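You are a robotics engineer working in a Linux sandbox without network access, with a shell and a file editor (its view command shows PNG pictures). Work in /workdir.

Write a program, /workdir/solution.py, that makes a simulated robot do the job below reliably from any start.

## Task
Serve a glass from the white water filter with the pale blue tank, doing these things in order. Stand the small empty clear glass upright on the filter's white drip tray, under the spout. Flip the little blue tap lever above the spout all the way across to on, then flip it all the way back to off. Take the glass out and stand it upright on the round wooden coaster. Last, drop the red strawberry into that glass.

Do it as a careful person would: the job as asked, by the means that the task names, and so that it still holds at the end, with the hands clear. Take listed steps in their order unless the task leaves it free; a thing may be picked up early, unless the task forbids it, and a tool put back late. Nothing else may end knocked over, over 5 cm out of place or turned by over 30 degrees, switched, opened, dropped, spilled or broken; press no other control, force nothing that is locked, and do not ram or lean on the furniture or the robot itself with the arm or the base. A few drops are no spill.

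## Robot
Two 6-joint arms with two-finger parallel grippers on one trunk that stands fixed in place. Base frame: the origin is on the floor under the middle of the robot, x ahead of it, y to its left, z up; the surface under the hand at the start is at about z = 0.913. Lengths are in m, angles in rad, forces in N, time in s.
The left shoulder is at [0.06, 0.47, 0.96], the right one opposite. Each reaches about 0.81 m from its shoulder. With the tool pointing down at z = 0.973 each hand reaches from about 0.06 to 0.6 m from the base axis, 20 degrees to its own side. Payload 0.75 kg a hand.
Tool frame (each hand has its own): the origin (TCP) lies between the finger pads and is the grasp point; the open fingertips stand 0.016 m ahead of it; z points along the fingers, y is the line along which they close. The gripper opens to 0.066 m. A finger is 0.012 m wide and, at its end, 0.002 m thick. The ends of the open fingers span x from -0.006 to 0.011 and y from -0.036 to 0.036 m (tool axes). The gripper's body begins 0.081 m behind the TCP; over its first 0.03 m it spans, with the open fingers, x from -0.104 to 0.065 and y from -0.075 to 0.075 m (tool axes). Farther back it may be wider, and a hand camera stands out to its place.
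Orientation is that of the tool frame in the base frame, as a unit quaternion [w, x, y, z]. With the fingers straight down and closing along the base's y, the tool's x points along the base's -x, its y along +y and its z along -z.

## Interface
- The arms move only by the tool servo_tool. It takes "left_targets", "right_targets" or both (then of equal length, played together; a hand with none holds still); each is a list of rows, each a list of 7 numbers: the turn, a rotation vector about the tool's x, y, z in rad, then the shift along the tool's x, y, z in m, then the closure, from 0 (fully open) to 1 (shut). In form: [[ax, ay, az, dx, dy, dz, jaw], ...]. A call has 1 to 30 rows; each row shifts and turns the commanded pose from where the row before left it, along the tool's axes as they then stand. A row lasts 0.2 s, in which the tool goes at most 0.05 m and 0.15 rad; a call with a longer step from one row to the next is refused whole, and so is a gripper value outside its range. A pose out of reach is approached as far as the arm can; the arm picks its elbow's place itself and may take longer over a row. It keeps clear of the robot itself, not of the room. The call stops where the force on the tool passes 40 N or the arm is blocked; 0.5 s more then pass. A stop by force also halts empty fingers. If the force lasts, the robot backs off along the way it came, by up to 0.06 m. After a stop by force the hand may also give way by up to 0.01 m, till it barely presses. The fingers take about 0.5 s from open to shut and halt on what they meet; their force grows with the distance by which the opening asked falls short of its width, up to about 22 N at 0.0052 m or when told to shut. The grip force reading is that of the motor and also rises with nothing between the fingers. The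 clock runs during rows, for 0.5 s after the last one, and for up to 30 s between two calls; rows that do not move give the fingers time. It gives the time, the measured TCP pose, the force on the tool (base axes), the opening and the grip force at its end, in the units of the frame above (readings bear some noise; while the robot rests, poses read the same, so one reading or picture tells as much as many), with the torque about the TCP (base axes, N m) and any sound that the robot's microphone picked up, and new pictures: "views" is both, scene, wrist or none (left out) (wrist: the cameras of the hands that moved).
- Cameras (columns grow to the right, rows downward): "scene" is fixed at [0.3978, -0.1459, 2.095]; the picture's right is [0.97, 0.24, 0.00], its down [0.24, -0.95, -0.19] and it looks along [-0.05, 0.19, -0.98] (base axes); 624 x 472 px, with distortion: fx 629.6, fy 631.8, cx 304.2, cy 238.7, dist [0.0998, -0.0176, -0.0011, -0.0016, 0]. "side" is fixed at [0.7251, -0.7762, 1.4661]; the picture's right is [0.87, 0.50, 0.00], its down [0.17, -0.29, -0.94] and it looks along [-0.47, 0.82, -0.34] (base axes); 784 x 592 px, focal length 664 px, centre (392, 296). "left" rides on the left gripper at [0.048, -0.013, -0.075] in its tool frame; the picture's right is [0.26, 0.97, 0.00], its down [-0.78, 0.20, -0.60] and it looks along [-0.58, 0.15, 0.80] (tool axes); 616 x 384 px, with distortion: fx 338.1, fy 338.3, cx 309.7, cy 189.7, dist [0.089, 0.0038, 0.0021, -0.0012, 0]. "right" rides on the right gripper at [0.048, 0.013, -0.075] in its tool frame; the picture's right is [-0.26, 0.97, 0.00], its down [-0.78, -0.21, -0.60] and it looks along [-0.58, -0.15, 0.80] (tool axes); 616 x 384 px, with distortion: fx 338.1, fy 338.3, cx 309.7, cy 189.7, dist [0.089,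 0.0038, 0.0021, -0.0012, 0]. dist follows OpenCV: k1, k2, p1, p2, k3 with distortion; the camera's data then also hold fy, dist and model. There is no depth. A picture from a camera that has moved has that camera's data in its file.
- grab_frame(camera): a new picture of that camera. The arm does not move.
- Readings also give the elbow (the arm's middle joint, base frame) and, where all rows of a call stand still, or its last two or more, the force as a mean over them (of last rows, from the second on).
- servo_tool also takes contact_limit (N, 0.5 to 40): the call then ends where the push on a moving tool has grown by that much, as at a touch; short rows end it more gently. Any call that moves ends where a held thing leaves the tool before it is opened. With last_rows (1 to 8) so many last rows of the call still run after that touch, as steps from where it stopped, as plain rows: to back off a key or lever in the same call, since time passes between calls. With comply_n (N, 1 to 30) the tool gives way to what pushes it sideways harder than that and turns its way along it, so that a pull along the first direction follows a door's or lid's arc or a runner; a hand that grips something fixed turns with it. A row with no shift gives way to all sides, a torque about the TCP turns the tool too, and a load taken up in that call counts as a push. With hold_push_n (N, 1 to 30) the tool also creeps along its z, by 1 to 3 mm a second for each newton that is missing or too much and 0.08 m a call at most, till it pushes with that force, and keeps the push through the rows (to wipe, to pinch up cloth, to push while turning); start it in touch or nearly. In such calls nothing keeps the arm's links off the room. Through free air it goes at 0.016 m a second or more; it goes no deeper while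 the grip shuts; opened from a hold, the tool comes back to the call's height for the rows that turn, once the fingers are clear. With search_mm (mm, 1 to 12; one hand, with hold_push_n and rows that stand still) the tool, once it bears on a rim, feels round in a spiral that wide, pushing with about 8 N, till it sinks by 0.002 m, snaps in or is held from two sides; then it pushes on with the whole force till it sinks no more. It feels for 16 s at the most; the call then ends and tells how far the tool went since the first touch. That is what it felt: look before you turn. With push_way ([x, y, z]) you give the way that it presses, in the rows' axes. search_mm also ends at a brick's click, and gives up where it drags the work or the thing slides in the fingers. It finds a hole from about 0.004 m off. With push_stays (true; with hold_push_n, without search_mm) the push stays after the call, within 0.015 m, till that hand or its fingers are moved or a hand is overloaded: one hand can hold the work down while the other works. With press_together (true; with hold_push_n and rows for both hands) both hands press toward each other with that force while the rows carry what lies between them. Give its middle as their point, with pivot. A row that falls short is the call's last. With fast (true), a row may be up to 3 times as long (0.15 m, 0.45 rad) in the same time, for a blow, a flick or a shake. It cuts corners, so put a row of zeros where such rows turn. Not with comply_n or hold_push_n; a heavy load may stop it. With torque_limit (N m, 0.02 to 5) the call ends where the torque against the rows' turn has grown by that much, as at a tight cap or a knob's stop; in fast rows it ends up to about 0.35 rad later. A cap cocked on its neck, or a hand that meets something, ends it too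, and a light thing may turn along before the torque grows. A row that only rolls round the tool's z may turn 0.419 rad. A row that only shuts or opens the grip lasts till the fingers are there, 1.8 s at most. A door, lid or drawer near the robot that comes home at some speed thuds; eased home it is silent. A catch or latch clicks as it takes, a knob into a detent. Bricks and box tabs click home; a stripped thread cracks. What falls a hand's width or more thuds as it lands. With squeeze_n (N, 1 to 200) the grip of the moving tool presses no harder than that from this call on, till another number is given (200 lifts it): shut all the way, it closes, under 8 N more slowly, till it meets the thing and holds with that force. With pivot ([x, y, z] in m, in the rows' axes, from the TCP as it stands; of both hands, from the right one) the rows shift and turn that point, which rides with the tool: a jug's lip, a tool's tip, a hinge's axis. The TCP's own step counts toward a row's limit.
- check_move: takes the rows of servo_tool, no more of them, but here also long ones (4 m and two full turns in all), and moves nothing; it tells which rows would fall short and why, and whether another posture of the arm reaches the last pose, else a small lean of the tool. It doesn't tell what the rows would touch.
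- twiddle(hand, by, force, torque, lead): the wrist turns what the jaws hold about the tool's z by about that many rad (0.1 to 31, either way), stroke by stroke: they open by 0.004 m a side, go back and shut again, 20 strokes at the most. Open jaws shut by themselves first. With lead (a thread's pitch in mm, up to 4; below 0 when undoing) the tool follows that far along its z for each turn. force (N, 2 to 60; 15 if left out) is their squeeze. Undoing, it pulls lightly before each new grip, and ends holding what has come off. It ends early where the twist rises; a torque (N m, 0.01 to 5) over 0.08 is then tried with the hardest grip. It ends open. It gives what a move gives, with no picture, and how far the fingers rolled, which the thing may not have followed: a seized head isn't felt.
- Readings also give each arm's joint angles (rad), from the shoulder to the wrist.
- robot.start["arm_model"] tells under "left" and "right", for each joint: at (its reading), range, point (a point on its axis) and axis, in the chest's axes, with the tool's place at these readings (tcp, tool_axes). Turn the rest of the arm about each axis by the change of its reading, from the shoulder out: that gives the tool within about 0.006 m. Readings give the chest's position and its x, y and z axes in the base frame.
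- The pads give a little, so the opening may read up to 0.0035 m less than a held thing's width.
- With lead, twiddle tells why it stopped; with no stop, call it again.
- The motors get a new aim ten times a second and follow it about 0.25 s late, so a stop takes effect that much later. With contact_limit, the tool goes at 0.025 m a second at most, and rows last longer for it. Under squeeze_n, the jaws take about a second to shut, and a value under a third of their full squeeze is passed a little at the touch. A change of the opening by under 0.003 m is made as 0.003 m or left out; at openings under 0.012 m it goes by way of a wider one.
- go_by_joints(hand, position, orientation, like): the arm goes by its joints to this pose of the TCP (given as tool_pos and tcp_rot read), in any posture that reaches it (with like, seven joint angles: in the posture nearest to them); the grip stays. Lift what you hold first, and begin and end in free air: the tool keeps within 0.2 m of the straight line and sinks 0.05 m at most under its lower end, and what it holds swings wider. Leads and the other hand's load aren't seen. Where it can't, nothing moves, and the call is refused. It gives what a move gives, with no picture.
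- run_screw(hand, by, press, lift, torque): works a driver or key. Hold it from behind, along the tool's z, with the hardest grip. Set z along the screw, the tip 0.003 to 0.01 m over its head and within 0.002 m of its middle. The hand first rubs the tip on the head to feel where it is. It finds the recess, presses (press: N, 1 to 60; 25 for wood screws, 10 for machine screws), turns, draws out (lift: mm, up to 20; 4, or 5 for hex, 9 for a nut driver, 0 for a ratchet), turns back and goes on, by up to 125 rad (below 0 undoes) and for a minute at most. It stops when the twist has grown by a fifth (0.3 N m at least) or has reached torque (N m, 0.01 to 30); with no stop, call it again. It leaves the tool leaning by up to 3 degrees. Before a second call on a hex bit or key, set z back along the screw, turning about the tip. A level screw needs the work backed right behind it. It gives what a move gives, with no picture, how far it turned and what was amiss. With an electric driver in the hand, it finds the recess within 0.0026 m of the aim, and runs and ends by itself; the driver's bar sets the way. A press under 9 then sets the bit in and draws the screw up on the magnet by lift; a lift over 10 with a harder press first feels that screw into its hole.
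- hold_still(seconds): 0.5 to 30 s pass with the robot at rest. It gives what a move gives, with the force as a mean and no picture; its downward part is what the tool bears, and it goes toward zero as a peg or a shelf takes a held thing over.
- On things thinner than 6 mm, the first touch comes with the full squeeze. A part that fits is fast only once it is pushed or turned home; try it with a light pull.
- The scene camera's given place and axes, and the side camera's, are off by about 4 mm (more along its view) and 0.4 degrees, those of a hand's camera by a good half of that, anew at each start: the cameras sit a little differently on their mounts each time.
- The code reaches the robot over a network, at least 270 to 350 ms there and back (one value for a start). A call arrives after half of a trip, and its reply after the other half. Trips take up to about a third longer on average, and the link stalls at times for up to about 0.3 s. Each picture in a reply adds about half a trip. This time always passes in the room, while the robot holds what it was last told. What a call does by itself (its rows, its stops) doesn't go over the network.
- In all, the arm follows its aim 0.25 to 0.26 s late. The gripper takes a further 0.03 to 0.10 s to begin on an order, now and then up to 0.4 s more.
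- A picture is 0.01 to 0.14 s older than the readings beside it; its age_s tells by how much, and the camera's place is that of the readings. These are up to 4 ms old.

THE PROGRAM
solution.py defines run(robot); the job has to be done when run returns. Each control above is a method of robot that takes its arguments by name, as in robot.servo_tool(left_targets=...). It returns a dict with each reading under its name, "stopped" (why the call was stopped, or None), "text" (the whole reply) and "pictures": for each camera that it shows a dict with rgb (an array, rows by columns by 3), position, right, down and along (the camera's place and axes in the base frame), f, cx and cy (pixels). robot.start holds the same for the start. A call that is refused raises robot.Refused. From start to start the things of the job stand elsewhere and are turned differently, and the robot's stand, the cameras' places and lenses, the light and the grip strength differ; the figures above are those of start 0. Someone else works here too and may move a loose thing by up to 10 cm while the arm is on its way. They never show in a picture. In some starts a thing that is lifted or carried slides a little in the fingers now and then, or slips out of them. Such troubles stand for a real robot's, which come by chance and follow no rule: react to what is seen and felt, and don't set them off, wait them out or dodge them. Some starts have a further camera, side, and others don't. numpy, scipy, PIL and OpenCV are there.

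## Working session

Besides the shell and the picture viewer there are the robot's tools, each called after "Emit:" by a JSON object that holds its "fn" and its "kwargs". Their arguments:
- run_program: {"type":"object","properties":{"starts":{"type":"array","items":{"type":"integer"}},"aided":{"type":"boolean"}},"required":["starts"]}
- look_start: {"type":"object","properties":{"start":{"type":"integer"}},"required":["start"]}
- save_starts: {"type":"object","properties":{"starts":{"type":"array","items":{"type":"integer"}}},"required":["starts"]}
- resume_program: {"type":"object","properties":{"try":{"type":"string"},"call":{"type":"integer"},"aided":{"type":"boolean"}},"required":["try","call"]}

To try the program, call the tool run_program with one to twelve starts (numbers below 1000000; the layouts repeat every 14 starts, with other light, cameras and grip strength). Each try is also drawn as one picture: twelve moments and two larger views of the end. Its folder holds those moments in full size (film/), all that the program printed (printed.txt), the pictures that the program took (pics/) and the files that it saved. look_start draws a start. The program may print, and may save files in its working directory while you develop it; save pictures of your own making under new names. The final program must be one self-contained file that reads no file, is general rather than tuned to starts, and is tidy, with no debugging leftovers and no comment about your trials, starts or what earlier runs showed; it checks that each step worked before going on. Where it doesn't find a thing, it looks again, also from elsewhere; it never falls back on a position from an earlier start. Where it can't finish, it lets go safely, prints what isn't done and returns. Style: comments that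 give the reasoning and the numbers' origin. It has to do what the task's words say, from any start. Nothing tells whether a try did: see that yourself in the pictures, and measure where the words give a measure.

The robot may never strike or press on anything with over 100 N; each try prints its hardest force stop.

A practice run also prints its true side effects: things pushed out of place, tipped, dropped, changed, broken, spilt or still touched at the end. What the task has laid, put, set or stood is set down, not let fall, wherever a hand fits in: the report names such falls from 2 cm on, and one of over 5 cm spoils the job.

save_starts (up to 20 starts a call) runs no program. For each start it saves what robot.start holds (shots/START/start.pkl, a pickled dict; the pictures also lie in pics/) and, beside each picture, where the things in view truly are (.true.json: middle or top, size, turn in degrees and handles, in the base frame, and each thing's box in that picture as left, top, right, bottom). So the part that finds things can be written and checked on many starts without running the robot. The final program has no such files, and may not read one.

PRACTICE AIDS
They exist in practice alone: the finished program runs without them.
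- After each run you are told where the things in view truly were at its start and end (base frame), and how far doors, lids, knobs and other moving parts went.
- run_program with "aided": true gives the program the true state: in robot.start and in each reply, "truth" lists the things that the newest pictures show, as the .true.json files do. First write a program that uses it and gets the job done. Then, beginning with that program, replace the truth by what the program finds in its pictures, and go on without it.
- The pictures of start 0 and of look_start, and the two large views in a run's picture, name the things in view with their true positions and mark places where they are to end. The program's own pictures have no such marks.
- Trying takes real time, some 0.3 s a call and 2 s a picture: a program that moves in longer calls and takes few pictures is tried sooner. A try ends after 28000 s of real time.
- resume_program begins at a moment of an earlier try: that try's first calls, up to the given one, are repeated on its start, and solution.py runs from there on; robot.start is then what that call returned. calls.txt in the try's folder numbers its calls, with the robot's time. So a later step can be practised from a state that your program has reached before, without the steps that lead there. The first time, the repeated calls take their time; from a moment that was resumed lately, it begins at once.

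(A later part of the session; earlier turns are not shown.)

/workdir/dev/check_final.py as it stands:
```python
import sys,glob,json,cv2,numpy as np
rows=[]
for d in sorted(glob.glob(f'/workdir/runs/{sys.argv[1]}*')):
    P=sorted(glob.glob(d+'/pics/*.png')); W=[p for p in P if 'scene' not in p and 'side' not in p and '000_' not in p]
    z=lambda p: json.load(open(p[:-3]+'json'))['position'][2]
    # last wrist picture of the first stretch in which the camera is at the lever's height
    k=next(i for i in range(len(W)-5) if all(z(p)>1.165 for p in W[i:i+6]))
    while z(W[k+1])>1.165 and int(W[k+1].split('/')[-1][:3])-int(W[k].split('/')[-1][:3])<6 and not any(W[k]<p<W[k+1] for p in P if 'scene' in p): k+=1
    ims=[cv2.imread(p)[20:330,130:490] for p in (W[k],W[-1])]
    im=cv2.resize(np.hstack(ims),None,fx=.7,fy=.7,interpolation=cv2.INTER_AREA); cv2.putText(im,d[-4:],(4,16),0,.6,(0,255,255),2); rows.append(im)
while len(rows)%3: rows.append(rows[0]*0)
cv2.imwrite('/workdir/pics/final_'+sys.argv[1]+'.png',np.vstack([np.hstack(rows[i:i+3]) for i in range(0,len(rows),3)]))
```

View /workdir/pics/final_041.png

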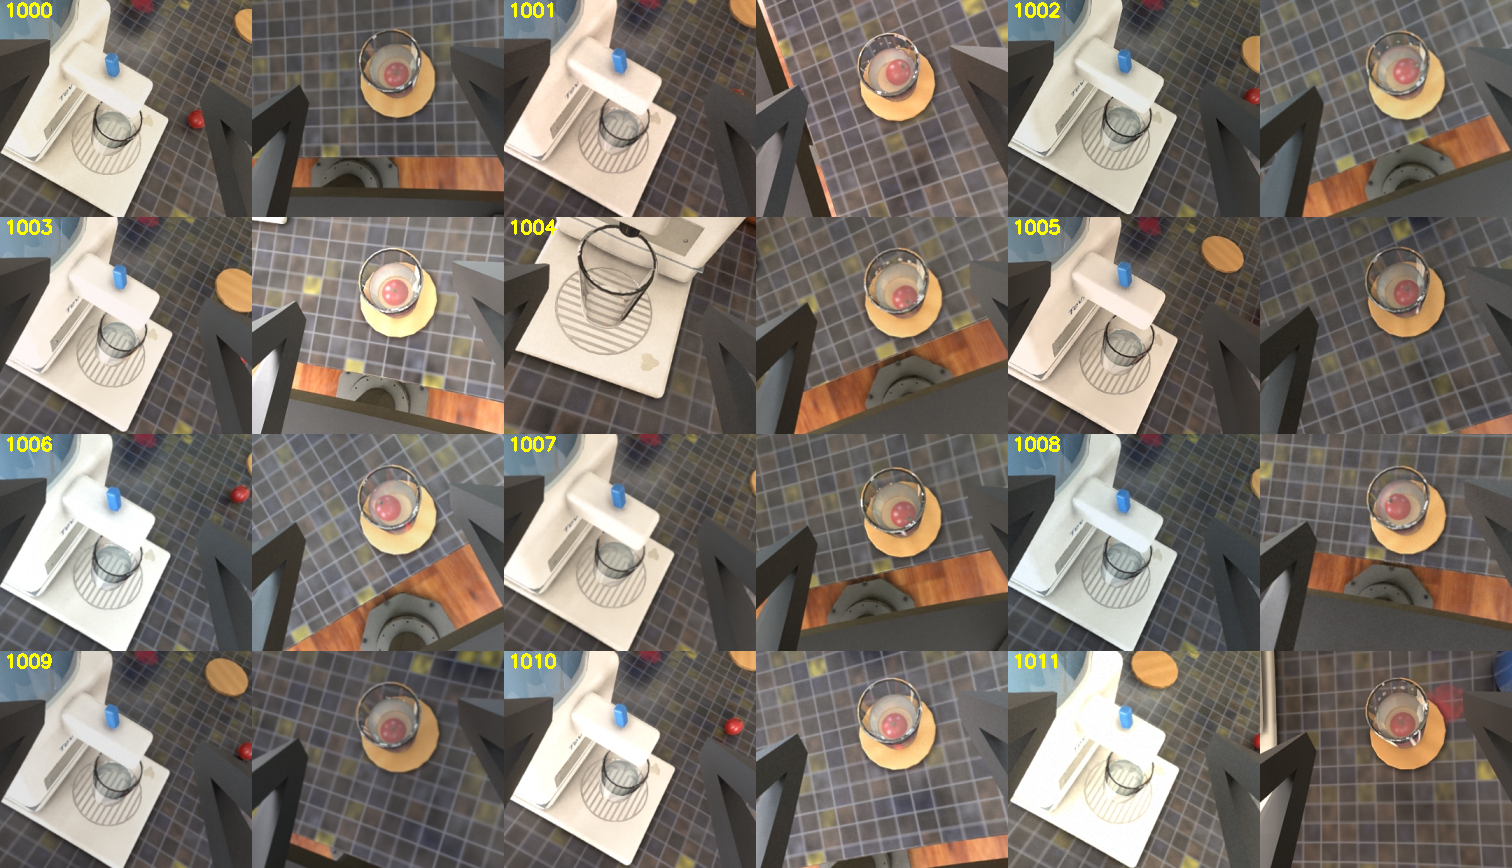

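Emit:
{"fn": "run_program", "kwargs": {"starts": [1012,1013,20481,31337,47002,58113,64999,123456,345678,555555,777001,987654]}}

```text
start 1012: the program ran to its end; ended at 252 s after 121 calls; force stops 0; side effects: none; picture: runs/042_start1012/film.png
truly, at the start (base frame, m): juice glass middle [0.546, -0.117, 0.956], turned -53.0 degrees; water filter stand top [0.5, 0.1, 0.929], turned -90.0 degrees; water filter tap middle [0.524, 0.1, 1.094], turned to -0.0 degrees (shut 0.0, open 38.0); coaster middle [0.306, -0.222, 0.916], turned 159.0 degrees; strawberry middle [0.313, -0.126, 0.93], turned -143.0 degrees; lemon half middle [0.4, -0.65, 0.931], turned -90.0 degrees; batter jug middle [0.59, 0.394, 0.973], turned -120.0 degrees; orange half middle [0.4, -0.75, 0.931], turned -90.0 degrees; water pitcher middle [0.614, -0.337, 0.998], turned -110.0 degrees; grounds cup middle [0.62, -0.5, 0.938], turned -90.0 degrees; teaspoon middle [0.608, -0.62, 0.918], turned -82.0 degrees
truly, at the end (base frame, m): juice glass middle [0.307, -0.223, 0.962], turned 3.0 degrees; water filter stand top [0.498, 0.101, 0.929], turned -90.0 degrees; water filter tap middle [0.522, 0.101, 1.094], turned to -0.0 degrees (shut 0.0, open 38.0); coaster middle [0.306, -0.222, 0.916], turned 158.0 degrees; strawberry middle [0.306, -0.22, 0.945], turned -143.0 degrees; lemon half middle [0.4, -0.65, 0.931], turned -90.0 degrees; batter jug middle [0.59, 0.394, 0.973], turned -120.0 degrees; orange half middle [0.4, -0.75, 0.931], turned -90.0 degrees; water pitcher middle [0.614, -0.337, 0.998], turned -110.0 degrees; grounds cup middle [0.62, -0.5, 0.938], turned -90.0 degrees; teaspoon middle [0.608, -0.62, 0.918], turned -82.0 degrees
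truly, parts that move: water filter tap turns from 0 (shut) to 38 (open) degrees: -0 at the start, -0 to 38 on the way, -0 at the end; soda maker head slides from 0 (shut) to 83 (open) mm: 0 at the start, 0 to 0 on the way, 0 at the end; soda maker button slides from 0 (shut) to 4 (open) mm: -0 at the start, -0 to -0 on the way, -0 at the end; waffle iron switch turns from 0 (shut) to 38 (open) degrees: 0 at the start, 0 to 0 on the way, 0 at the end; waffle iron lid turns from 0 (shut) to 100 (open) degrees: -0 at the start, -0 to -0 on the way, -0 at the end; citrus press lever turns from -75 (shut) to 0 (open) degrees: -75 at the start, -75 to -75 on the way, -75 at the end
Done.

start 1013: the program ran to its end; ended at 251 s after 124 calls; force stops 0; side effects: none; picture: runs/042_start1013/film.png
truly, at the start (base frame, m): juice glass middle [0.495, -0.065, 0.956], turned -174.0 degrees; water filter stand top [0.5, 0.2, 0.929], turned -90.0 degrees; water filter tap middle [0.524, 0.2, 1.094], turned to -0.0 degrees (shut 0.0, open 38.0); coaster middle [0.388, -0.194, 0.916], turned -56.0 degrees; strawberry middle [0.363, 0.002, 0.93], turned -127.0 degrees; lemon half middle [0.4, -0.55, 0.931], turned -90.0 degrees; orange half middle [0.4, -0.65, 0.931], turned -90.0 degrees; batter jug middle [0.59, 0.494, 0.973], turned -120.0 degrees; orange half middle [0.4, -0.75, 0.931], turned -90.0 degrees; grounds cup middle [0.62, -0.4, 0.938], turned -90.0 degrees; teaspoon middle [0.608, -0.52, 0.918], turned -82.0 degrees; filter tank middle [0.633, 0.2, 1.158], turned -90.0 degrees; water pitcher middle [0.614, -0.237, 0.998], turned -110.0 degrees; mug middle [0.579, -0.743, 0.961], turned -130.0 degrees; coffee bean jar middle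 [0.67, -0.61, 0.973], turned -90.0 degrees; water filter middle [0.57, 0.2, 0.998], turned -90.0 degrees
truly, at the end (base frame, m): juice glass middle [0.388, -0.195, 0.962], turned -164.0 degrees; water filter stand top [0.499, 0.2, 0.929], turned -90.0 degrees; water filter tap middle [0.522, 0.2, 1.094], turned to 0.0 degrees (shut 0.0, open 38.0); coaster middle [0.388, -0.194, 0.916], turned -56.0 degrees; strawberry middle [0.386, -0.193, 0.945], turned -127.0 degrees; lemon half middle [0.4, -0.55, 0.931], turned -90.0 degrees; orange half middle [0.4, -0.65, 0.931], turned -90.0 degrees; batter jug middle [0.59, 0.494, 0.973], turned -120.0 degrees; orange half middle [0.4, -0.75, 0.931], turned -90.0 degrees; grounds cup middle [0.62, -0.4, 0.938], turned -90.0 degrees; teaspoon middle [0.608, -0.52, 0.918], turned -82.0 degrees; filter tank middle [0.632, 0.2, 1.158], turned -90.0 degrees; water pitcher middle [0.614, -0.237, 0.998], turned -110.0 degrees; mug middle [0.579, -0.743, 0.961], turned -130.0 degrees; coffee bean jar middle [0.67, -0.61, 0.973], turned -90.0 degrees; water filter middle [0.569, 0.2, 0.998], turned -90.0 degrees
truly, parts that move: water filter tap turns from 0 (shut) to 38 (open) degrees: -0 at the start, -0 to 37.9 on the way, 0 at the end; waffle iron switch turns from 0 (shut) to 38 (open) degrees: 0 at the start, 0 to 0 on the way, 0 at the end; soda maker button slides from 0 (shut) to 4 (open) mm: -0 at the start, -0 to -0 on the way, -0 at the end; waffle iron lid turns from 0 (shut) to 100 (open) degrees: -0 at the start, -0 to -0 on the way, -0 at the end
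Done.

start 20481: the program ran to its end; ended at 196 s after 100 calls; force stops 0; side effects: none; picture: runs/042_start20481/film.png
truly, at the start (base frame, m): juice glass middle [0.337, -0.141, 0.956], turned -144.0 degrees; water filter stand top [0.5, 0.05, 0.929], turned -90.0 degrees; water filter tap middle [0.524, 0.05, 1.094], turned to -0.0 degrees (shut 0.0, open 38.0); coaster middle [0.311, -0.294, 0.916], turned -164.0 degrees; strawberry middle [0.326, -0.065, 0.93], turned -169.0 degrees; lemon half middle [0.4, -0.7, 0.931], turned -90.0 degrees; batter jug middle [0.59, 0.344, 0.973], turned -120.0 degrees; water pitcher middle [0.614, -0.387, 0.998], turned -110.0 degrees; grounds cup middle [0.62, -0.55, 0.938], turned -90.0 degrees; orange half middle [0.4, -0.8, 0.931], turned -90.0 degrees; teaspoon middle [0.608, -0.67, 0.918], turned -82.0 degrees
truly, at the end (base frame, m): juice glass middle [0.311, -0.29, 0.962], turned -164.0 degrees; water filter stand top [0.5, 0.05, 0.929], turned -90.0 degrees; water filter tap middle [0.524, 0.05, 1.094], turned to -0.0 degrees (shut 0.0, open 38.0); coaster middle [0.311, -0.294, 0.916], turned -164.0 degrees; strawberry middle [0.311, -0.291, 0.945], turned -169.0 degrees; lemon half middle [0.4, -0.7, 0.931], turned -90.0 degrees; batter jug middle [0.59, 0.344, 0.973], turned -120.0 degrees; water pitcher middle [0.614, -0.387, 0.998], turned -110.0 degrees; grounds cup middle [0.62, -0.55, 0.938], turned -90.0 degrees; orange half middle [0.4, -0.8, 0.931], turned -90.0 degrees; teaspoon middle [0.608, -0.67, 0.918], turned -82.0 degrees
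truly, parts that move: water filter tap turns from 0 (shut) to 38 (open) degrees: -0 at the start, -0 to 38 on the way, -0 at the end; waffle iron switch turns from 0 (shut) to 38 (open) degrees: 0 at the start, 0 to 0 on the way, 0 at the end; waffle iron lid turns from 0 (shut) to 100 (open) degrees: -0 at the start, -0 to -0 on the way, -0 at the end; citrus press lever turns from -75 (shut) to 0 (open) degrees: -75 at the start, -75 to -75 on the way, -75 at the end; soda maker head slides from 0 (shut) to 83 (open) mm: 0 at the start, 0 to 0 on the way, 0 at the end
Done.

start 31337: the program ran to its end; ended at 252 s after 124 calls; force stops 0; side effects: none; picture: runs/042_start31337/film.png
truly, at the start (base frame, m): juice glass middle [0.495, -0.065, 0.956], turned -174.0 degrees; water filter stand top [0.5, 0.2, 0.929], turned -90.0 degrees; water filter tap middle [0.524, 0.2, 1.094], turned to -0.0 degrees (shut 0.0, open 38.0); coaster middle [0.388, -0.194, 0.916], turned -56.0 degrees; strawberry middle [0.363, 0.002, 0.93], turned -127.0 degrees; lemon half middle [0.4, -0.55, 0.931], turned -90.0 degrees; orange half middle [0.4, -0.65, 0.931], turned -90.0 degrees; batter jug middle [0.59, 0.494, 0.973], turned -120.0 degrees; orange half middle [0.4, -0.75, 0.931], turned -90.0 degrees; grounds cup middle [0.62, -0.4, 0.938], turned -90.0 degrees; teaspoon middle [0.608, -0.52, 0.918], turned -82.0 degrees; filter tank middle [0.633, 0.2, 1.158], turned -90.0 degrees; water pitcher middle [0.614, -0.237, 0.998], turned -110.0 degrees; mug middle [0.579, -0.743, 0.961], turned -130.0 degrees; coffee bean jar middle [0.67, -0.61, 0.973], turned -90.0 degrees; water filter middle [0.57, 0.2, 0.998], turned -90.0 degrees
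truly, at the end (base frame, m): juice glass middle [0.388, -0.196, 0.962], turned 175.0 degrees; water filter stand top [0.5, 0.2, 0.929], turned -90.0 degrees; water filter tap middle [0.523, 0.2, 1.094], turned to -0.0 degrees (shut 0.0, open 38.0); coaster middle [0.388, -0.194, 0.916], turned -56.0 degrees; strawberry middle [0.388, -0.195, 0.945], turned -128.0 degrees; lemon half middle [0.4, -0.55, 0.931], turned -90.0 degrees; orange half middle [0.4, -0.65, 0.931], turned -90.0 degrees; batter jug middle [0.59, 0.494, 0.973], turned -120.0 degrees; orange half middle [0.4, -0.75, 0.931], turned -90.0 degrees; grounds cup middle [0.62, -0.4, 0.938], turned -90.0 degrees; teaspoon middle [0.608, -0.52, 0.918], turned -82.0 degrees; filter tank middle [0.633, 0.2, 1.158], turned -90.0 degrees; water pitcher middle [0.614, -0.237, 0.998], turned -110.0 degrees; mug middle [0.579, -0.743, 0.961], turned -130.0 degrees; coffee bean jar middle [0.67, -0.61, 0.973], turned -90.0 degrees; water filter middle [0.57, 0.2, 0.998], turned -90.0 degrees
truly, parts that move: water filter tap turns from 0 (shut) to 38 (open) degrees: -0 at the start, -0 to 38 on the way, -0 at the end; waffle iron switch turns from 0 (shut) to 38 (open) degrees: 0 at the start, 0 to 0 on the way, 0 at the end; soda maker button slides from 0 (shut) to 4 (open) mm: -0 at the start, -0 to -0 on the way, -0 at the end; soda maker head slides from 0 (shut) to 83 (open) mm: 0 at the start, 0 to 0 on the way, 0 at the end; waffle iron lid turns from 0 (shut) to 100 (open) degrees: -0 at the start, -0 to -0 on the way, -0 at the end; citrus press lever turns from -75 (shut) to 0 (open) degrees: -75 at the start, -75 to -75 on the way, -75 at the end
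Done.

start 47002: the program ran to its end; ended at 248 s after 125 calls; force stops 0; side effects: none; picture: runs/042_start47002/film.png
truly, at the start (base frame, m): juice glass middle [0.546, -0.117, 0.956], turned -53.0 degrees; water filter stand top [0.5, 0.1, 0.929], turned -90.0 degrees; water filter tap middle [0.524, 0.1, 1.094], turned to -0.0 degrees (shut 0.0, open 38.0); coaster middle [0.306, -0.222, 0.916], turned 159.0 degrees; strawberry middle [0.313, -0.126, 0.93], turned -143.0 degrees; lemon half middle [0.4, -0.65, 0.931], turned -90.0 degrees; batter jug middle [0.59, 0.394, 0.973], turned -120.0 degrees; orange half middle [0.4, -0.75, 0.931], turned -90.0 degrees; water pitcher middle [0.614, -0.337, 0.998], turned -110.0 degrees; grounds cup middle [0.62, -0.5, 0.938], turned -90.0 degrees; teaspoon middle [0.608, -0.62, 0.918], turned -82.0 degrees
truly, at the end (base frame, m): juice glass middle [0.307, -0.223, 0.962], turned -81.0 degrees; water filter stand top [0.5, 0.099, 0.929], turned -90.0 degrees; water filter tap middle [0.523, 0.099, 1.094], turned to 0.1 degrees (shut 0.0, open 38.0); coaster middle [0.306, -0.222, 0.916], turned 159.0 degrees; strawberry middle [0.306, -0.221, 0.945], turned -143.0 degrees; lemon half middle [0.4, -0.65, 0.931], turned -90.0 degrees; batter jug middle [0.59, 0.394, 0.973], turned -120.0 degrees; orange half middle [0.4, -0.75, 0.931], turned -90.0 degrees; water pitcher middle [0.614, -0.337, 0.998], turned -110.0 degrees; grounds cup middle [0.62, -0.5, 0.938], turned -90.0 degrees; teaspoon middle [0.608, -0.62, 0.918], turned -82.0 degrees
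truly, parts that move: water filter tap turns from 0 (shut) to 38 (open) degrees: -0 at the start, -0 to 37.9 on the way, 0.1 at the end; soda maker head slides from 0 (shut) to 83 (open) mm: 0 at the start, 0 to 0 on the way, 0 at the end; soda maker button slides from 0 (shut) to 4 (open) mm: -0 at the start, -0 to -0 on the way, -0 at the end; waffle iron switch turns from 0 (shut) to 38 (open) degrees: 0 at the start, 0 to 0 on the way, 0 at the end; waffle iron lid turns from 0 (shut) to 100 (open) degrees: -0 at the start, -0 to -0 on the way, -0 at the end; citrus press lever turns from -75 (shut) to 0 (open) degrees: -75 at the start, -75 to -75 on the way, -75 at the end
Done.

start 58113: the program ran to its end; ended at 214 s after 105 calls; force stops 0; side effects: none; picture: runs/042_start58113/film.png
truly, at the start (base frame, m): juice glass middle [0.337, -0.141, 0.956], turned -144.0 degrees; water filter stand top [0.5, 0.05, 0.929], turned -90.0 degrees; water filter tap middle [0.524, 0.05, 1.094], turned to -0.0 degrees (shut 0.0, open 38.0); coaster middle [0.311, -0.294, 0.916], turned -164.0 degrees; strawberry middle [0.326, -0.065, 0.93], turned -169.0 degrees; lemon half middle [0.4, -0.7, 0.931], turned -90.0 degrees; batter jug middle [0.59, 0.344, 0.973], turned -120.0 degrees; water pitcher middle [0.614, -0.387, 0.998], turned -110.0 degrees; grounds cup middle [0.62, -0.55, 0.938], turned -90.0 degrees; orange half middle [0.4, -0.8, 0.931], turned -90.0 degrees; teaspoon middle [0.608, -0.67, 0.918], turned -82.0 degrees
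truly, at the end (base frame, m): juice glass middle [0.311, -0.296, 0.962], turned -81.0 degrees; water filter stand top [0.499, 0.051, 0.929], turned -90.0 degrees; water filter tap middle [0.523, 0.051, 1.094], turned to 0.1 degrees (shut 0.0, open 38.0); coaster middle [0.311, -0.294, 0.916], turned -164.0 degrees; strawberry middle [0.309, -0.295, 0.945], turned -167.0 degrees; lemon half middle [0.4, -0.7, 0.931], turned -90.0 degrees; batter jug middle [0.59, 0.344, 0.973], turned -120.0 degrees; water pitcher middle [0.614, -0.387, 0.998], turned -110.0 degrees; grounds cup middle [0.62, -0.55, 0.938], turned -90.0 degrees; orange half middle [0.4, -0.8, 0.931], turned -90.0 degrees; teaspoon middle [0.608, -0.67, 0.918], turned -82.0 degrees
truly, parts that move: water filter tap turns from 0 (shut) to 38 (open) degrees: -0 at the start, -0 to 38 on the way, 0.1 at the end; waffle iron switch turns from 0 (shut) to 38 (open) degrees: 0 at the start, 0 to 0 on the way, 0 at the end; waffle iron lid turns from 0 (shut) to 100 (open) degrees: -0 at the start, -0 to -0 on the way, -0 at the end; citrus press lever turns from -75 (shut) to 0 (open) degrees: -75 at the start, -75 to -75 on the way, -75 at the end; soda maker head slides from 0 (shut) to 83 (open) mm: 0 at the start, 0 to 0 on the way, 0 at the end; soda maker button slides from 0 (shut) to 4 (open) mm: -0 at the start, -0 to -0 on the way, -0 at the end
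Trying to stand the glass on the tray: the glass is not quite where it was thought to be.
Done.

start 64999: the program ran to its end; ended at 244 s after 117 calls; force stops 0; side effects: none; picture: runs/042_start64999/film.png
truly, at the start (base frame, m): juice glass middle [0.454, -0.113, 0.956], turned -3.0 degrees; water filter stand top [0.55, 0.1, 0.929], turned -90.0 degrees; water filter tap middle [0.574, 0.1, 1.094], turned to -0.0 degrees (shut 0.0, open 38.0); coaster middle [0.47, -0.23, 0.916], turned 164.0 degrees; strawberry middle [0.353, -0.134, 0.93], turned -42.0 degrees; lemon half middle [0.45, -0.65, 0.931], turned -90.0 degrees; orange half middle [0.45, -0.75, 0.931], turned -90.0 degrees; batter jug middle [0.64, 0.394, 0.973], turned -120.0 degrees; water pitcher middle [0.664, -0.337, 0.998], turned -110.0 degrees; grounds cup middle [0.67, -0.5, 0.938], turned -90.0 degrees
truly, at the end (base frame, m): juice glass middle [0.471, -0.231, 0.962], turned 16.0 degrees; water filter stand top [0.55, 0.099, 0.929], turned -90.0 degrees; water filter tap middle [0.574, 0.099, 1.094], turned to -0.0 degrees (shut 0.0, open 38.0); coaster middle [0.47, -0.23, 0.916], turned 164.0 degrees; strawberry middle [0.474, -0.233, 0.942], turned -57.0 degrees; lemon half middle [0.45, -0.65, 0.931], turned -90.0 degrees; orange half middle [0.45, -0.75, 0.931], turned -90.0 degrees; batter jug middle [0.64, 0.394, 0.973], turned -120.0 degrees; water pitcher middle [0.664, -0.337, 0.998], turned -110.0 degrees; grounds cup middle [0.67, -0.5, 0.938], turned -90.0 degrees
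truly, parts that move: water filter tap turns from 0 (shut) to 38 (open) degrees: -0 at the start, -0 to 37.9 on the way, -0 at the end; waffle iron switch turns from 0 (shut) to 38 (open) degrees: 0 at the start, 0 to 0 on the way, 0 at the end; waffle iron lid turns from 0 (shut) to 100 (open) degrees: -0 at the start, -0 to -0 on the way, -0 at the end; citrus press lever turns from -75 (shut) to 0 (open) degrees: -75 at the start, -75 to -75 on the way, -75 at the end
Done.

start 123456: the program ran to its end; ended at 225 s after 114 calls; force stops 0; side effects: none; picture: runs/042_start123456/film.png
truly, at the start (base frame, m): juice glass middle [0.546, -0.117, 0.956], turned -53.0 degrees; water filter stand top [0.5, 0.1, 0.929], turned -90.0 degrees; water filter tap middle [0.524, 0.1, 1.094], turned to -0.0 degrees (shut 0.0, open 38.0); coaster middle [0.306, -0.222, 0.916], turned 159.0 degrees; strawberry middle [0.313, -0.126, 0.93], turned -143.0 degrees; lemon half middle [0.4, -0.65, 0.931], turned -90.0 degrees; batter jug middle [0.59, 0.394, 0.973], turned -120.0 degrees; orange half middle [0.4, -0.75, 0.931], turned -90.0 degrees; water pitcher middle [0.614, -0.337, 0.998], turned -110.0 degrees; grounds cup middle [0.62, -0.5, 0.938], turned -90.0 degrees; teaspoon middle [0.608, -0.62, 0.918], turned -82.0 degrees
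truly, at the end (base frame, m): juice glass middle [0.307, -0.223, 0.962], turned 15.0 degrees; water filter stand top [0.5, 0.099, 0.929], turned -90.0 degrees; water filter tap middle [0.523, 0.099, 1.094], turned to 0.1 degrees (shut 0.0, open 38.0); coaster middle [0.306, -0.222, 0.916], turned 158.0 degrees; strawberry middle [0.314, -0.221, 0.945], turned -139.0 degrees; lemon half middle [0.4, -0.65, 0.931], turned -90.0 degrees; batter jug middle [0.59, 0.394, 0.973], turned -120.0 degrees; orange half middle [0.4, -0.75, 0.931], turned -90.0 degrees; water pitcher middle [0.614, -0.337, 0.998], turned -110.0 degrees; grounds cup middle [0.62, -0.5, 0.938], turned -90.0 degrees; teaspoon middle [0.608, -0.62, 0.918], turned -82.0 degrees
truly, parts that move: water filter tap turns from 0 (shut) to 38 (open) degrees: -0 at the start, -0 to 38 on the way, 0.1 at the end; soda maker head slides from 0 (shut) to 83 (open) mm: 0 at the start, 0 to 0 on the way, 0 at the end; soda maker button slides from 0 (shut) to 4 (open) mm: -0 at the start, -0 to -0 on the way, -0 at the end; waffle iron switch turns from 0 (shut) to 38 (open) degrees: 0 at the start, 0 to 0 on the way, 0 at the end; waffle iron lid turns from 0 (shut) to 100 (open) degrees: -0 at the start, -0 to -0 on the way, -0 at the end
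Trying to stand the glass on the tray: the glass has moved.
Done.

start 345678: the program ran to its end; ended at 206 s after 103 calls; force stops 0; side effects: none; picture: runs/042_start345678/film.png
truly, at the start (base frame, m): juice glass middle [0.546, -0.117, 0.956], turned -53.0 degrees; water filter stand top [0.5, 0.1, 0.929], turned -90.0 degrees; water filter tap middle [0.524, 0.1, 1.094], turned to -0.0 degrees (shut 0.0, open 38.0); coaster middle [0.306, -0.222, 0.916], turned 159.0 degrees; strawberry middle [0.313, -0.126, 0.93], turned -143.0 degrees; lemon half middle [0.4, -0.65, 0.931], turned -90.0 degrees; batter jug middle [0.59, 0.394, 0.973], turned -120.0 degrees; orange half middle [0.4, -0.75, 0.931], turned -90.0 degrees; water pitcher middle [0.614, -0.337, 0.998], turned -110.0 degrees; grounds cup middle [0.62, -0.5, 0.938], turned -90.0 degrees; teaspoon middle [0.608, -0.62, 0.918], turned -82.0 degrees
truly, at the end (base frame, m): juice glass middle [0.309, -0.219, 0.962], turned -85.0 degrees; water filter stand top [0.5, 0.1, 0.929], turned -90.0 degrees; water filter tap middle [0.523, 0.1, 1.094], turned to 0.0 degrees (shut 0.0, open 38.0); coaster middle [0.306, -0.222, 0.916], turned 158.0 degrees; strawberry middle [0.309, -0.217, 0.945], turned -141.0 degrees; lemon half middle [0.4, -0.65, 0.931], turned -90.0 degrees; batter jug middle [0.59, 0.394, 0.973], turned -120.0 degrees; orange half middle [0.4, -0.75, 0.931], turned -90.0 degrees; water pitcher middle [0.614, -0.337, 0.998], turned -110.0 degrees; grounds cup middle [0.62, -0.5, 0.938], turned -90.0 degrees; teaspoon middle [0.608, -0.62, 0.918], turned -82.0 degrees
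truly, parts that move: water filter tap turns from 0 (shut) to 38 (open) degrees: -0 at the start, -0 to 37.9 on the way, 0 at the end; soda maker head slides from 0 (shut) to 83 (open) mm: 0 at the start, 0 to 0 on the way, 0 at the end; waffle iron switch turns from 0 (shut) to 38 (open) degrees: 0 at the start, 0 to 0 on the way, 0 at the end; waffle iron lid turns from 0 (shut) to 100 (open) degrees: -0 at the start, -0 to -0 on the way, -0 at the end; citrus press lever turns from -75 (shut) to 0 (open) degrees: -75 at the start, -75 to -75 on the way, -75 at the end
Done.

start 555555: the program ran to its end; ended at 285 s after 142 calls; force stops 0; side effects: none; picture: runs/042_start555555/film.png
truly, at the start (base frame, m): juice glass middle [0.583, 0.149, 0.956], turned 49.0 degrees; water filter stand top [0.5, 0.3, 0.929], turned -90.0 degrees; water filter tap middle [0.524, 0.3, 1.094], turned to -0.0 degrees (shut 0.0, open 38.0); coaster middle [0.385, -0.112, 0.916], turned 146.0 degrees; strawberry middle [0.357, 0.132, 0.93], turned 130.0 degrees; lemon half middle [0.4, -0.45, 0.931], turned -90.0 degrees; orange half middle [0.4, -0.55, 0.931], turned -90.0 degrees; orange half middle [0.4, -0.65, 0.931], turned -90.0 degrees; filter tank middle [0.633, 0.3, 1.158], turned -90.0 degrees; batter jug middle [0.59, 0.594, 0.973], turned -120.0 degrees; mug middle [0.579, -0.643, 0.961], turned -130.0 degrees; water filter middle [0.57, 0.3, 0.998], turned -90.0 degrees; teaspoon middle [0.608, -0.42, 0.918], turned -82.0 degrees; coffee bean jar middle [0.67, -0.51, 0.973], turned -90.0 degrees; grounds cup middle [0.62, -0.3, 0.938], turned -90.0 degrees; waffle iron switch middle [0.684, 0.489, 0.935], turned to 0.0 degrees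 (shut 0.0, open 38.0)
truly, at the end (base frame, m): juice glass middle [0.388, -0.112, 0.962], turned -11.0 degrees; water filter stand top [0.499, 0.3, 0.929], turned -90.0 degrees; water filter tap middle [0.523, 0.3, 1.094], turned to 0.1 degrees (shut 0.0, open 38.0); coaster middle [0.385, -0.112, 0.916], turned 146.0 degrees; strawberry middle [0.39, -0.113, 0.945], turned 132.0 degrees; lemon half middle [0.4, -0.45, 0.931], turned -90.0 degrees; orange half middle [0.4, -0.55, 0.931], turned -90.0 degrees; orange half middle [0.4, -0.65, 0.931], turned -90.0 degrees; filter tank middle [0.633, 0.3, 1.158], turned -90.0 degrees; batter jug middle [0.59, 0.594, 0.973], turned -120.0 degrees; mug middle [0.579, -0.643, 0.961], turned -130.0 degrees; water filter middle [0.569, 0.3, 0.998], turned -90.0 degrees; teaspoon middle [0.608, -0.42, 0.918], turned -82.0 degrees; coffee bean jar middle [0.67, -0.51, 0.973], turned -90.0 degrees; grounds cup middle [0.62, -0.3, 0.938], turned -90.0 degrees; waffle iron switch middle [0.684, 0.489, 0.935], turned to 0.0 degrees (shut 0.0, open 38.0)
truly, parts that move: water filter tap turns from 0 (shut) to 38 (open) degrees: -0 at the start, -0 to 38 on the way, 0.1 at the end; waffle iron switch turns from 0 (shut) to 38 (open) degrees: 0 at the start, 0 to 0 on the way, 0 at the end; soda maker head slides from 0 (shut) to 83 (open) mm: 0 at the start, 0 to 0 on the way, 0 at the end; waffle iron lid turns from 0 (shut) to 100 (open) degrees: -0 at the start, -0 to -0 on the way, -0 at the end
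Trying to stand the glass on the tray: the glass is not where it was.
Done.

start 777001: the program ran to its end; ended at 256 s after 124 calls; force stops 0; side effects: none; picture: runs/042_start777001/film.png
truly, at the start (base frame, m): juice glass middle [0.529, 0.116, 0.956], turned -54.0 degrees; water filter stand top [0.5, 0.3, 0.929], turned -90.0 degrees; water filter tap middle [0.524, 0.3, 1.094], turned to -0.0 degrees (shut 0.0, open 38.0); coaster middle [0.415, -0.057, 0.916], turned -24.0 degrees; strawberry middle [0.326, 0.101, 0.93], turned -105.0 degrees; lemon half middle [0.4, -0.45, 0.931], turned -90.0 degrees; orange half middle [0.4, -0.55, 0.931], turned -90.0 degrees; orange half middle [0.4, -0.65, 0.931], turned -90.0 degrees; filter tank middle [0.633, 0.3, 1.158], turned -90.0 degrees; batter jug middle [0.59, 0.594, 0.973], turned -120.0 degrees; mug middle [0.579, -0.643, 0.961], turned -130.0 degrees; teaspoon middle [0.608, -0.42, 0.918], turned -82.0 degrees; water filter middle [0.57, 0.3, 0.998], turned -90.0 degrees; coffee bean jar middle [0.67, -0.51, 0.973], turned -90.0 degrees; grounds cup middle [0.62, -0.3, 0.938], turned -90.0 degrees; waffle iron switch middle [0.684, 0.489, 0.935], turned to 0.0 degrees (shut 0.0, open 38.0)
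truly, at the end (base frame, m): juice glass middle [0.424, -0.063, 0.962], turned -86.0 degrees; water filter stand top [0.5, 0.3, 0.929], turned -90.0 degrees; water filter tap middle [0.523, 0.3, 1.094], turned to 0.1 degrees (shut 0.0, open 38.0); coaster middle [0.415, -0.057, 0.916], turned -24.0 degrees; strawberry middle [0.422, -0.057, 0.945], turned -123.0 degrees; lemon half middle [0.4, -0.45, 0.931], turned -90.0 degrees; orange half middle [0.4, -0.55, 0.931], turned -90.0 degrees; orange half middle [0.4, -0.65, 0.931], turned -90.0 degrees; filter tank middle [0.633, 0.3, 1.158], turned -90.0 degrees; batter jug middle [0.59, 0.594, 0.973], turned -120.0 degrees; mug middle [0.579, -0.643, 0.961], turned -130.0 degrees; water filter middle [0.57, 0.3, 0.998], turned -90.0 degrees; teaspoon middle [0.608, -0.42, 0.918], turned -82.0 degrees; coffee bean jar middle [0.67, -0.51, 0.973], turned -90.0 degrees; grounds cup middle [0.62, -0.3, 0.938], turned -90.0 degrees; waffle iron switch middle [0.684, 0.489, 0.935], turned to 0.0 degrees (shut 0.0, open 38.0)
truly, parts that move: water filter tap turns from 0 (shut) to 38 (open) degrees: -0 at the start, -0 to 37.9 on the way, 0.1 at the end; waffle iron switch turns from 0 (shut) to 38 (open) degrees: 0 at the start, 0 to 0 on the way, 0 at the end; soda maker head slides from 0 (shut) to 83 (open) mm: 0 at the start, 0 to 0 on the way, 0 at the end; waffle iron lid turns from 0 (shut) to 100 (open) degrees: -0 at the start, -0 to -0 on the way, -0 at the end
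Trying to stand the glass on the tray: the glass has slid in the fingers.
Done.

start 987654: the program ran to its end; ended at 197 s after 103 calls; force stops 0; side effects: none; picture: runs/042_start987654/film.png
truly, at the start (base frame, m): juice glass middle [0.458, -0.045, 0.956], turned -61.0 degrees; water filter stand top [0.5, 0.1, 0.929], turned -90.0 degrees; water filter tap middle [0.524, 0.1, 1.094], turned to -0.0 degrees (shut 0.0, open 38.0); coaster middle [0.311, -0.151, 0.916], turned -133.0 degrees; strawberry middle [0.332, -0.041, 0.93], turned 137.0 degrees; lemon half middle [0.4, -0.65, 0.931], turned -90.0 degrees; batter jug middle [0.59, 0.394, 0.973], turned -120.0 degrees; orange half middle [0.4, -0.75, 0.931], turned -90.0 degrees; water pitcher middle [0.614, -0.337, 0.998], turned -110.0 degrees; grounds cup middle [0.62, -0.5, 0.938], turned -90.0 degrees; teaspoon middle [0.608, -0.62, 0.918], turned -82.0 degrees
truly, at the end (base frame, m): juice glass middle [0.309, -0.154, 0.962], turned -70.0 degrees; water filter stand top [0.497, 0.09, 0.929], turned -88.0 degrees; water filter tap middle [0.521, 0.091, 1.094], turned to -0.0 degrees (shut 0.0, open 38.0); coaster middle [0.311, -0.151, 0.916], turned -133.0 degrees; strawberry middle [0.306, -0.149, 0.942], turned 142.0 degrees; lemon half middle [0.4, -0.65, 0.931], turned -90.0 degrees; batter jug middle [0.59, 0.394, 0.973], turned -120.0 degrees; orange half middle [0.4, -0.75, 0.931], turned -90.0 degrees; water pitcher middle [0.614, -0.337, 0.998], turned -110.0 degrees; grounds cup middle [0.62, -0.5, 0.938], turned -90.0 degrees; teaspoon middle [0.608, -0.62, 0.918], turned -82.0 degrees
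truly, parts that move: water filter tap turns from 0 (shut) to 38 (open) degrees: -0 at the start, -0 to 38 on the way, -0 at the end; waffle iron switch turns from 0 (shut) to 38 (open) degrees: 0 at the start, 0 to 0 on the way, 0 at the end; waffle iron lid turns from 0 (shut) to 100 (open) degrees: -0 at the start, -0 to -0 on the way, -0 at the end; citrus press lever turns from -75 (shut) to 0 (open) degrees: -74.8 at the start, -74.8 to -74.8 on the way, -74.8 at the end
Done.
```

```bash
cd /workdir; python3 dev/check_final.py 042; md5sum solution.py runs/041_start1000/solution.py runs/042_start987654/solution.py; grep -h Trying runs/04[12]_*/printed.txt | sort | uniq -c
```

```text
5f12d16441bf30c03a02f5d805e60078  solution.py
5f12d16441bf30c03a02f5d805e60078  runs/041_start1000/solution.py
5f12d16441bf30c03a02f5d805e60078  runs/042_start987654/solution.py
      1 Trying to stand the glass on the coaster: stopped in row 4 (right hand): the held thing left the tool; the commanded pose is now the measured one.
      1 Trying to stand the glass on the coaster: the glass has slid in the fingers.
      2 Trying to stand the glass on the tray: the glass has moved.
      1 Trying to stand the glass on the tray: the glass has slid in the fingers.
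      1 Trying to stand the glass on the tray: the glass is not quite where it was thought to be.
      2 Trying to stand the glass on the tray: the glass is not where it was.
```

View /workdir/pics/final_042.png

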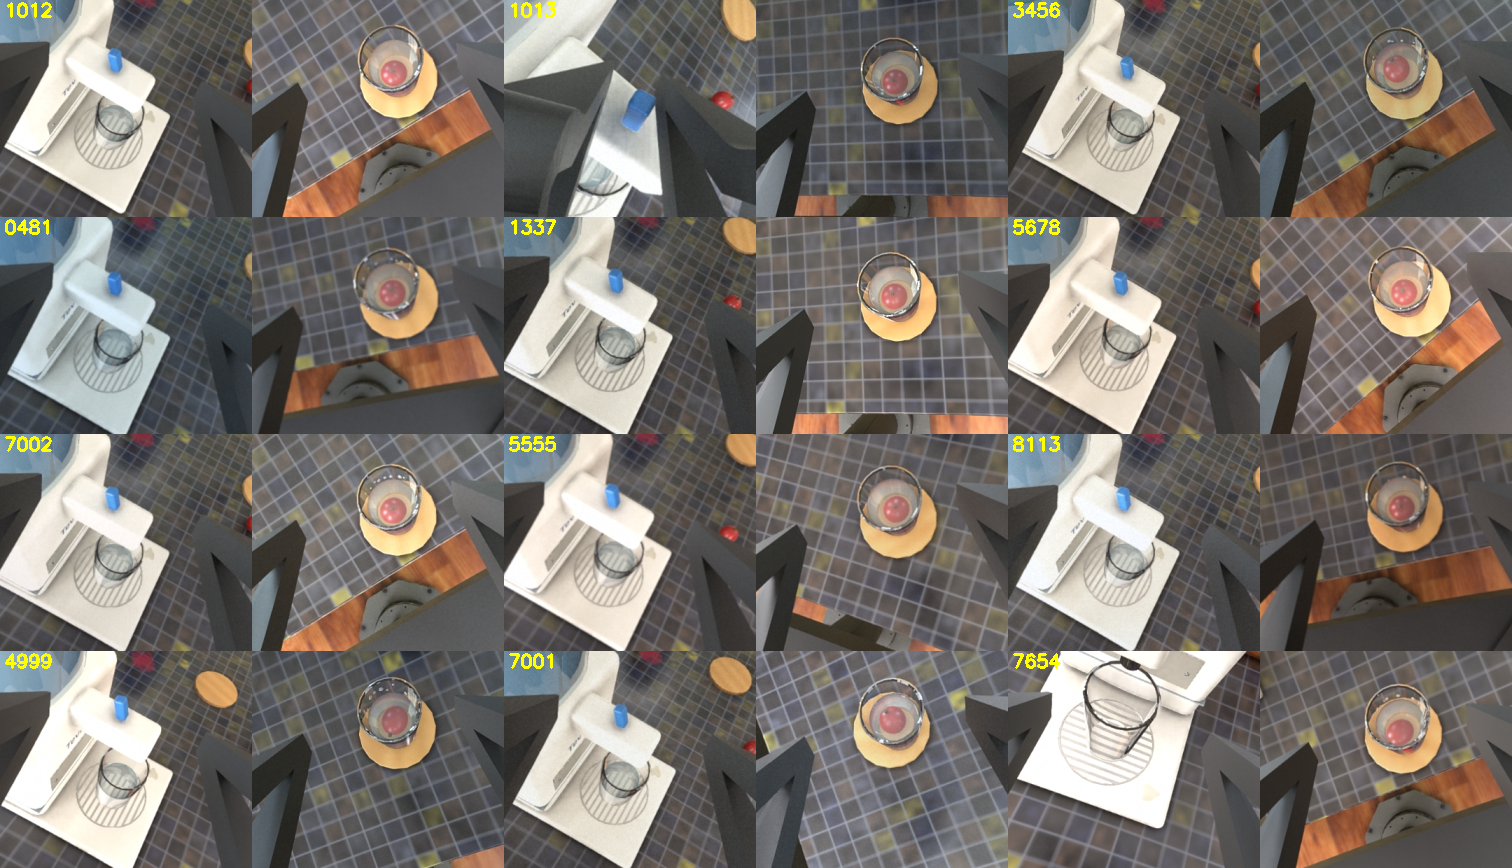

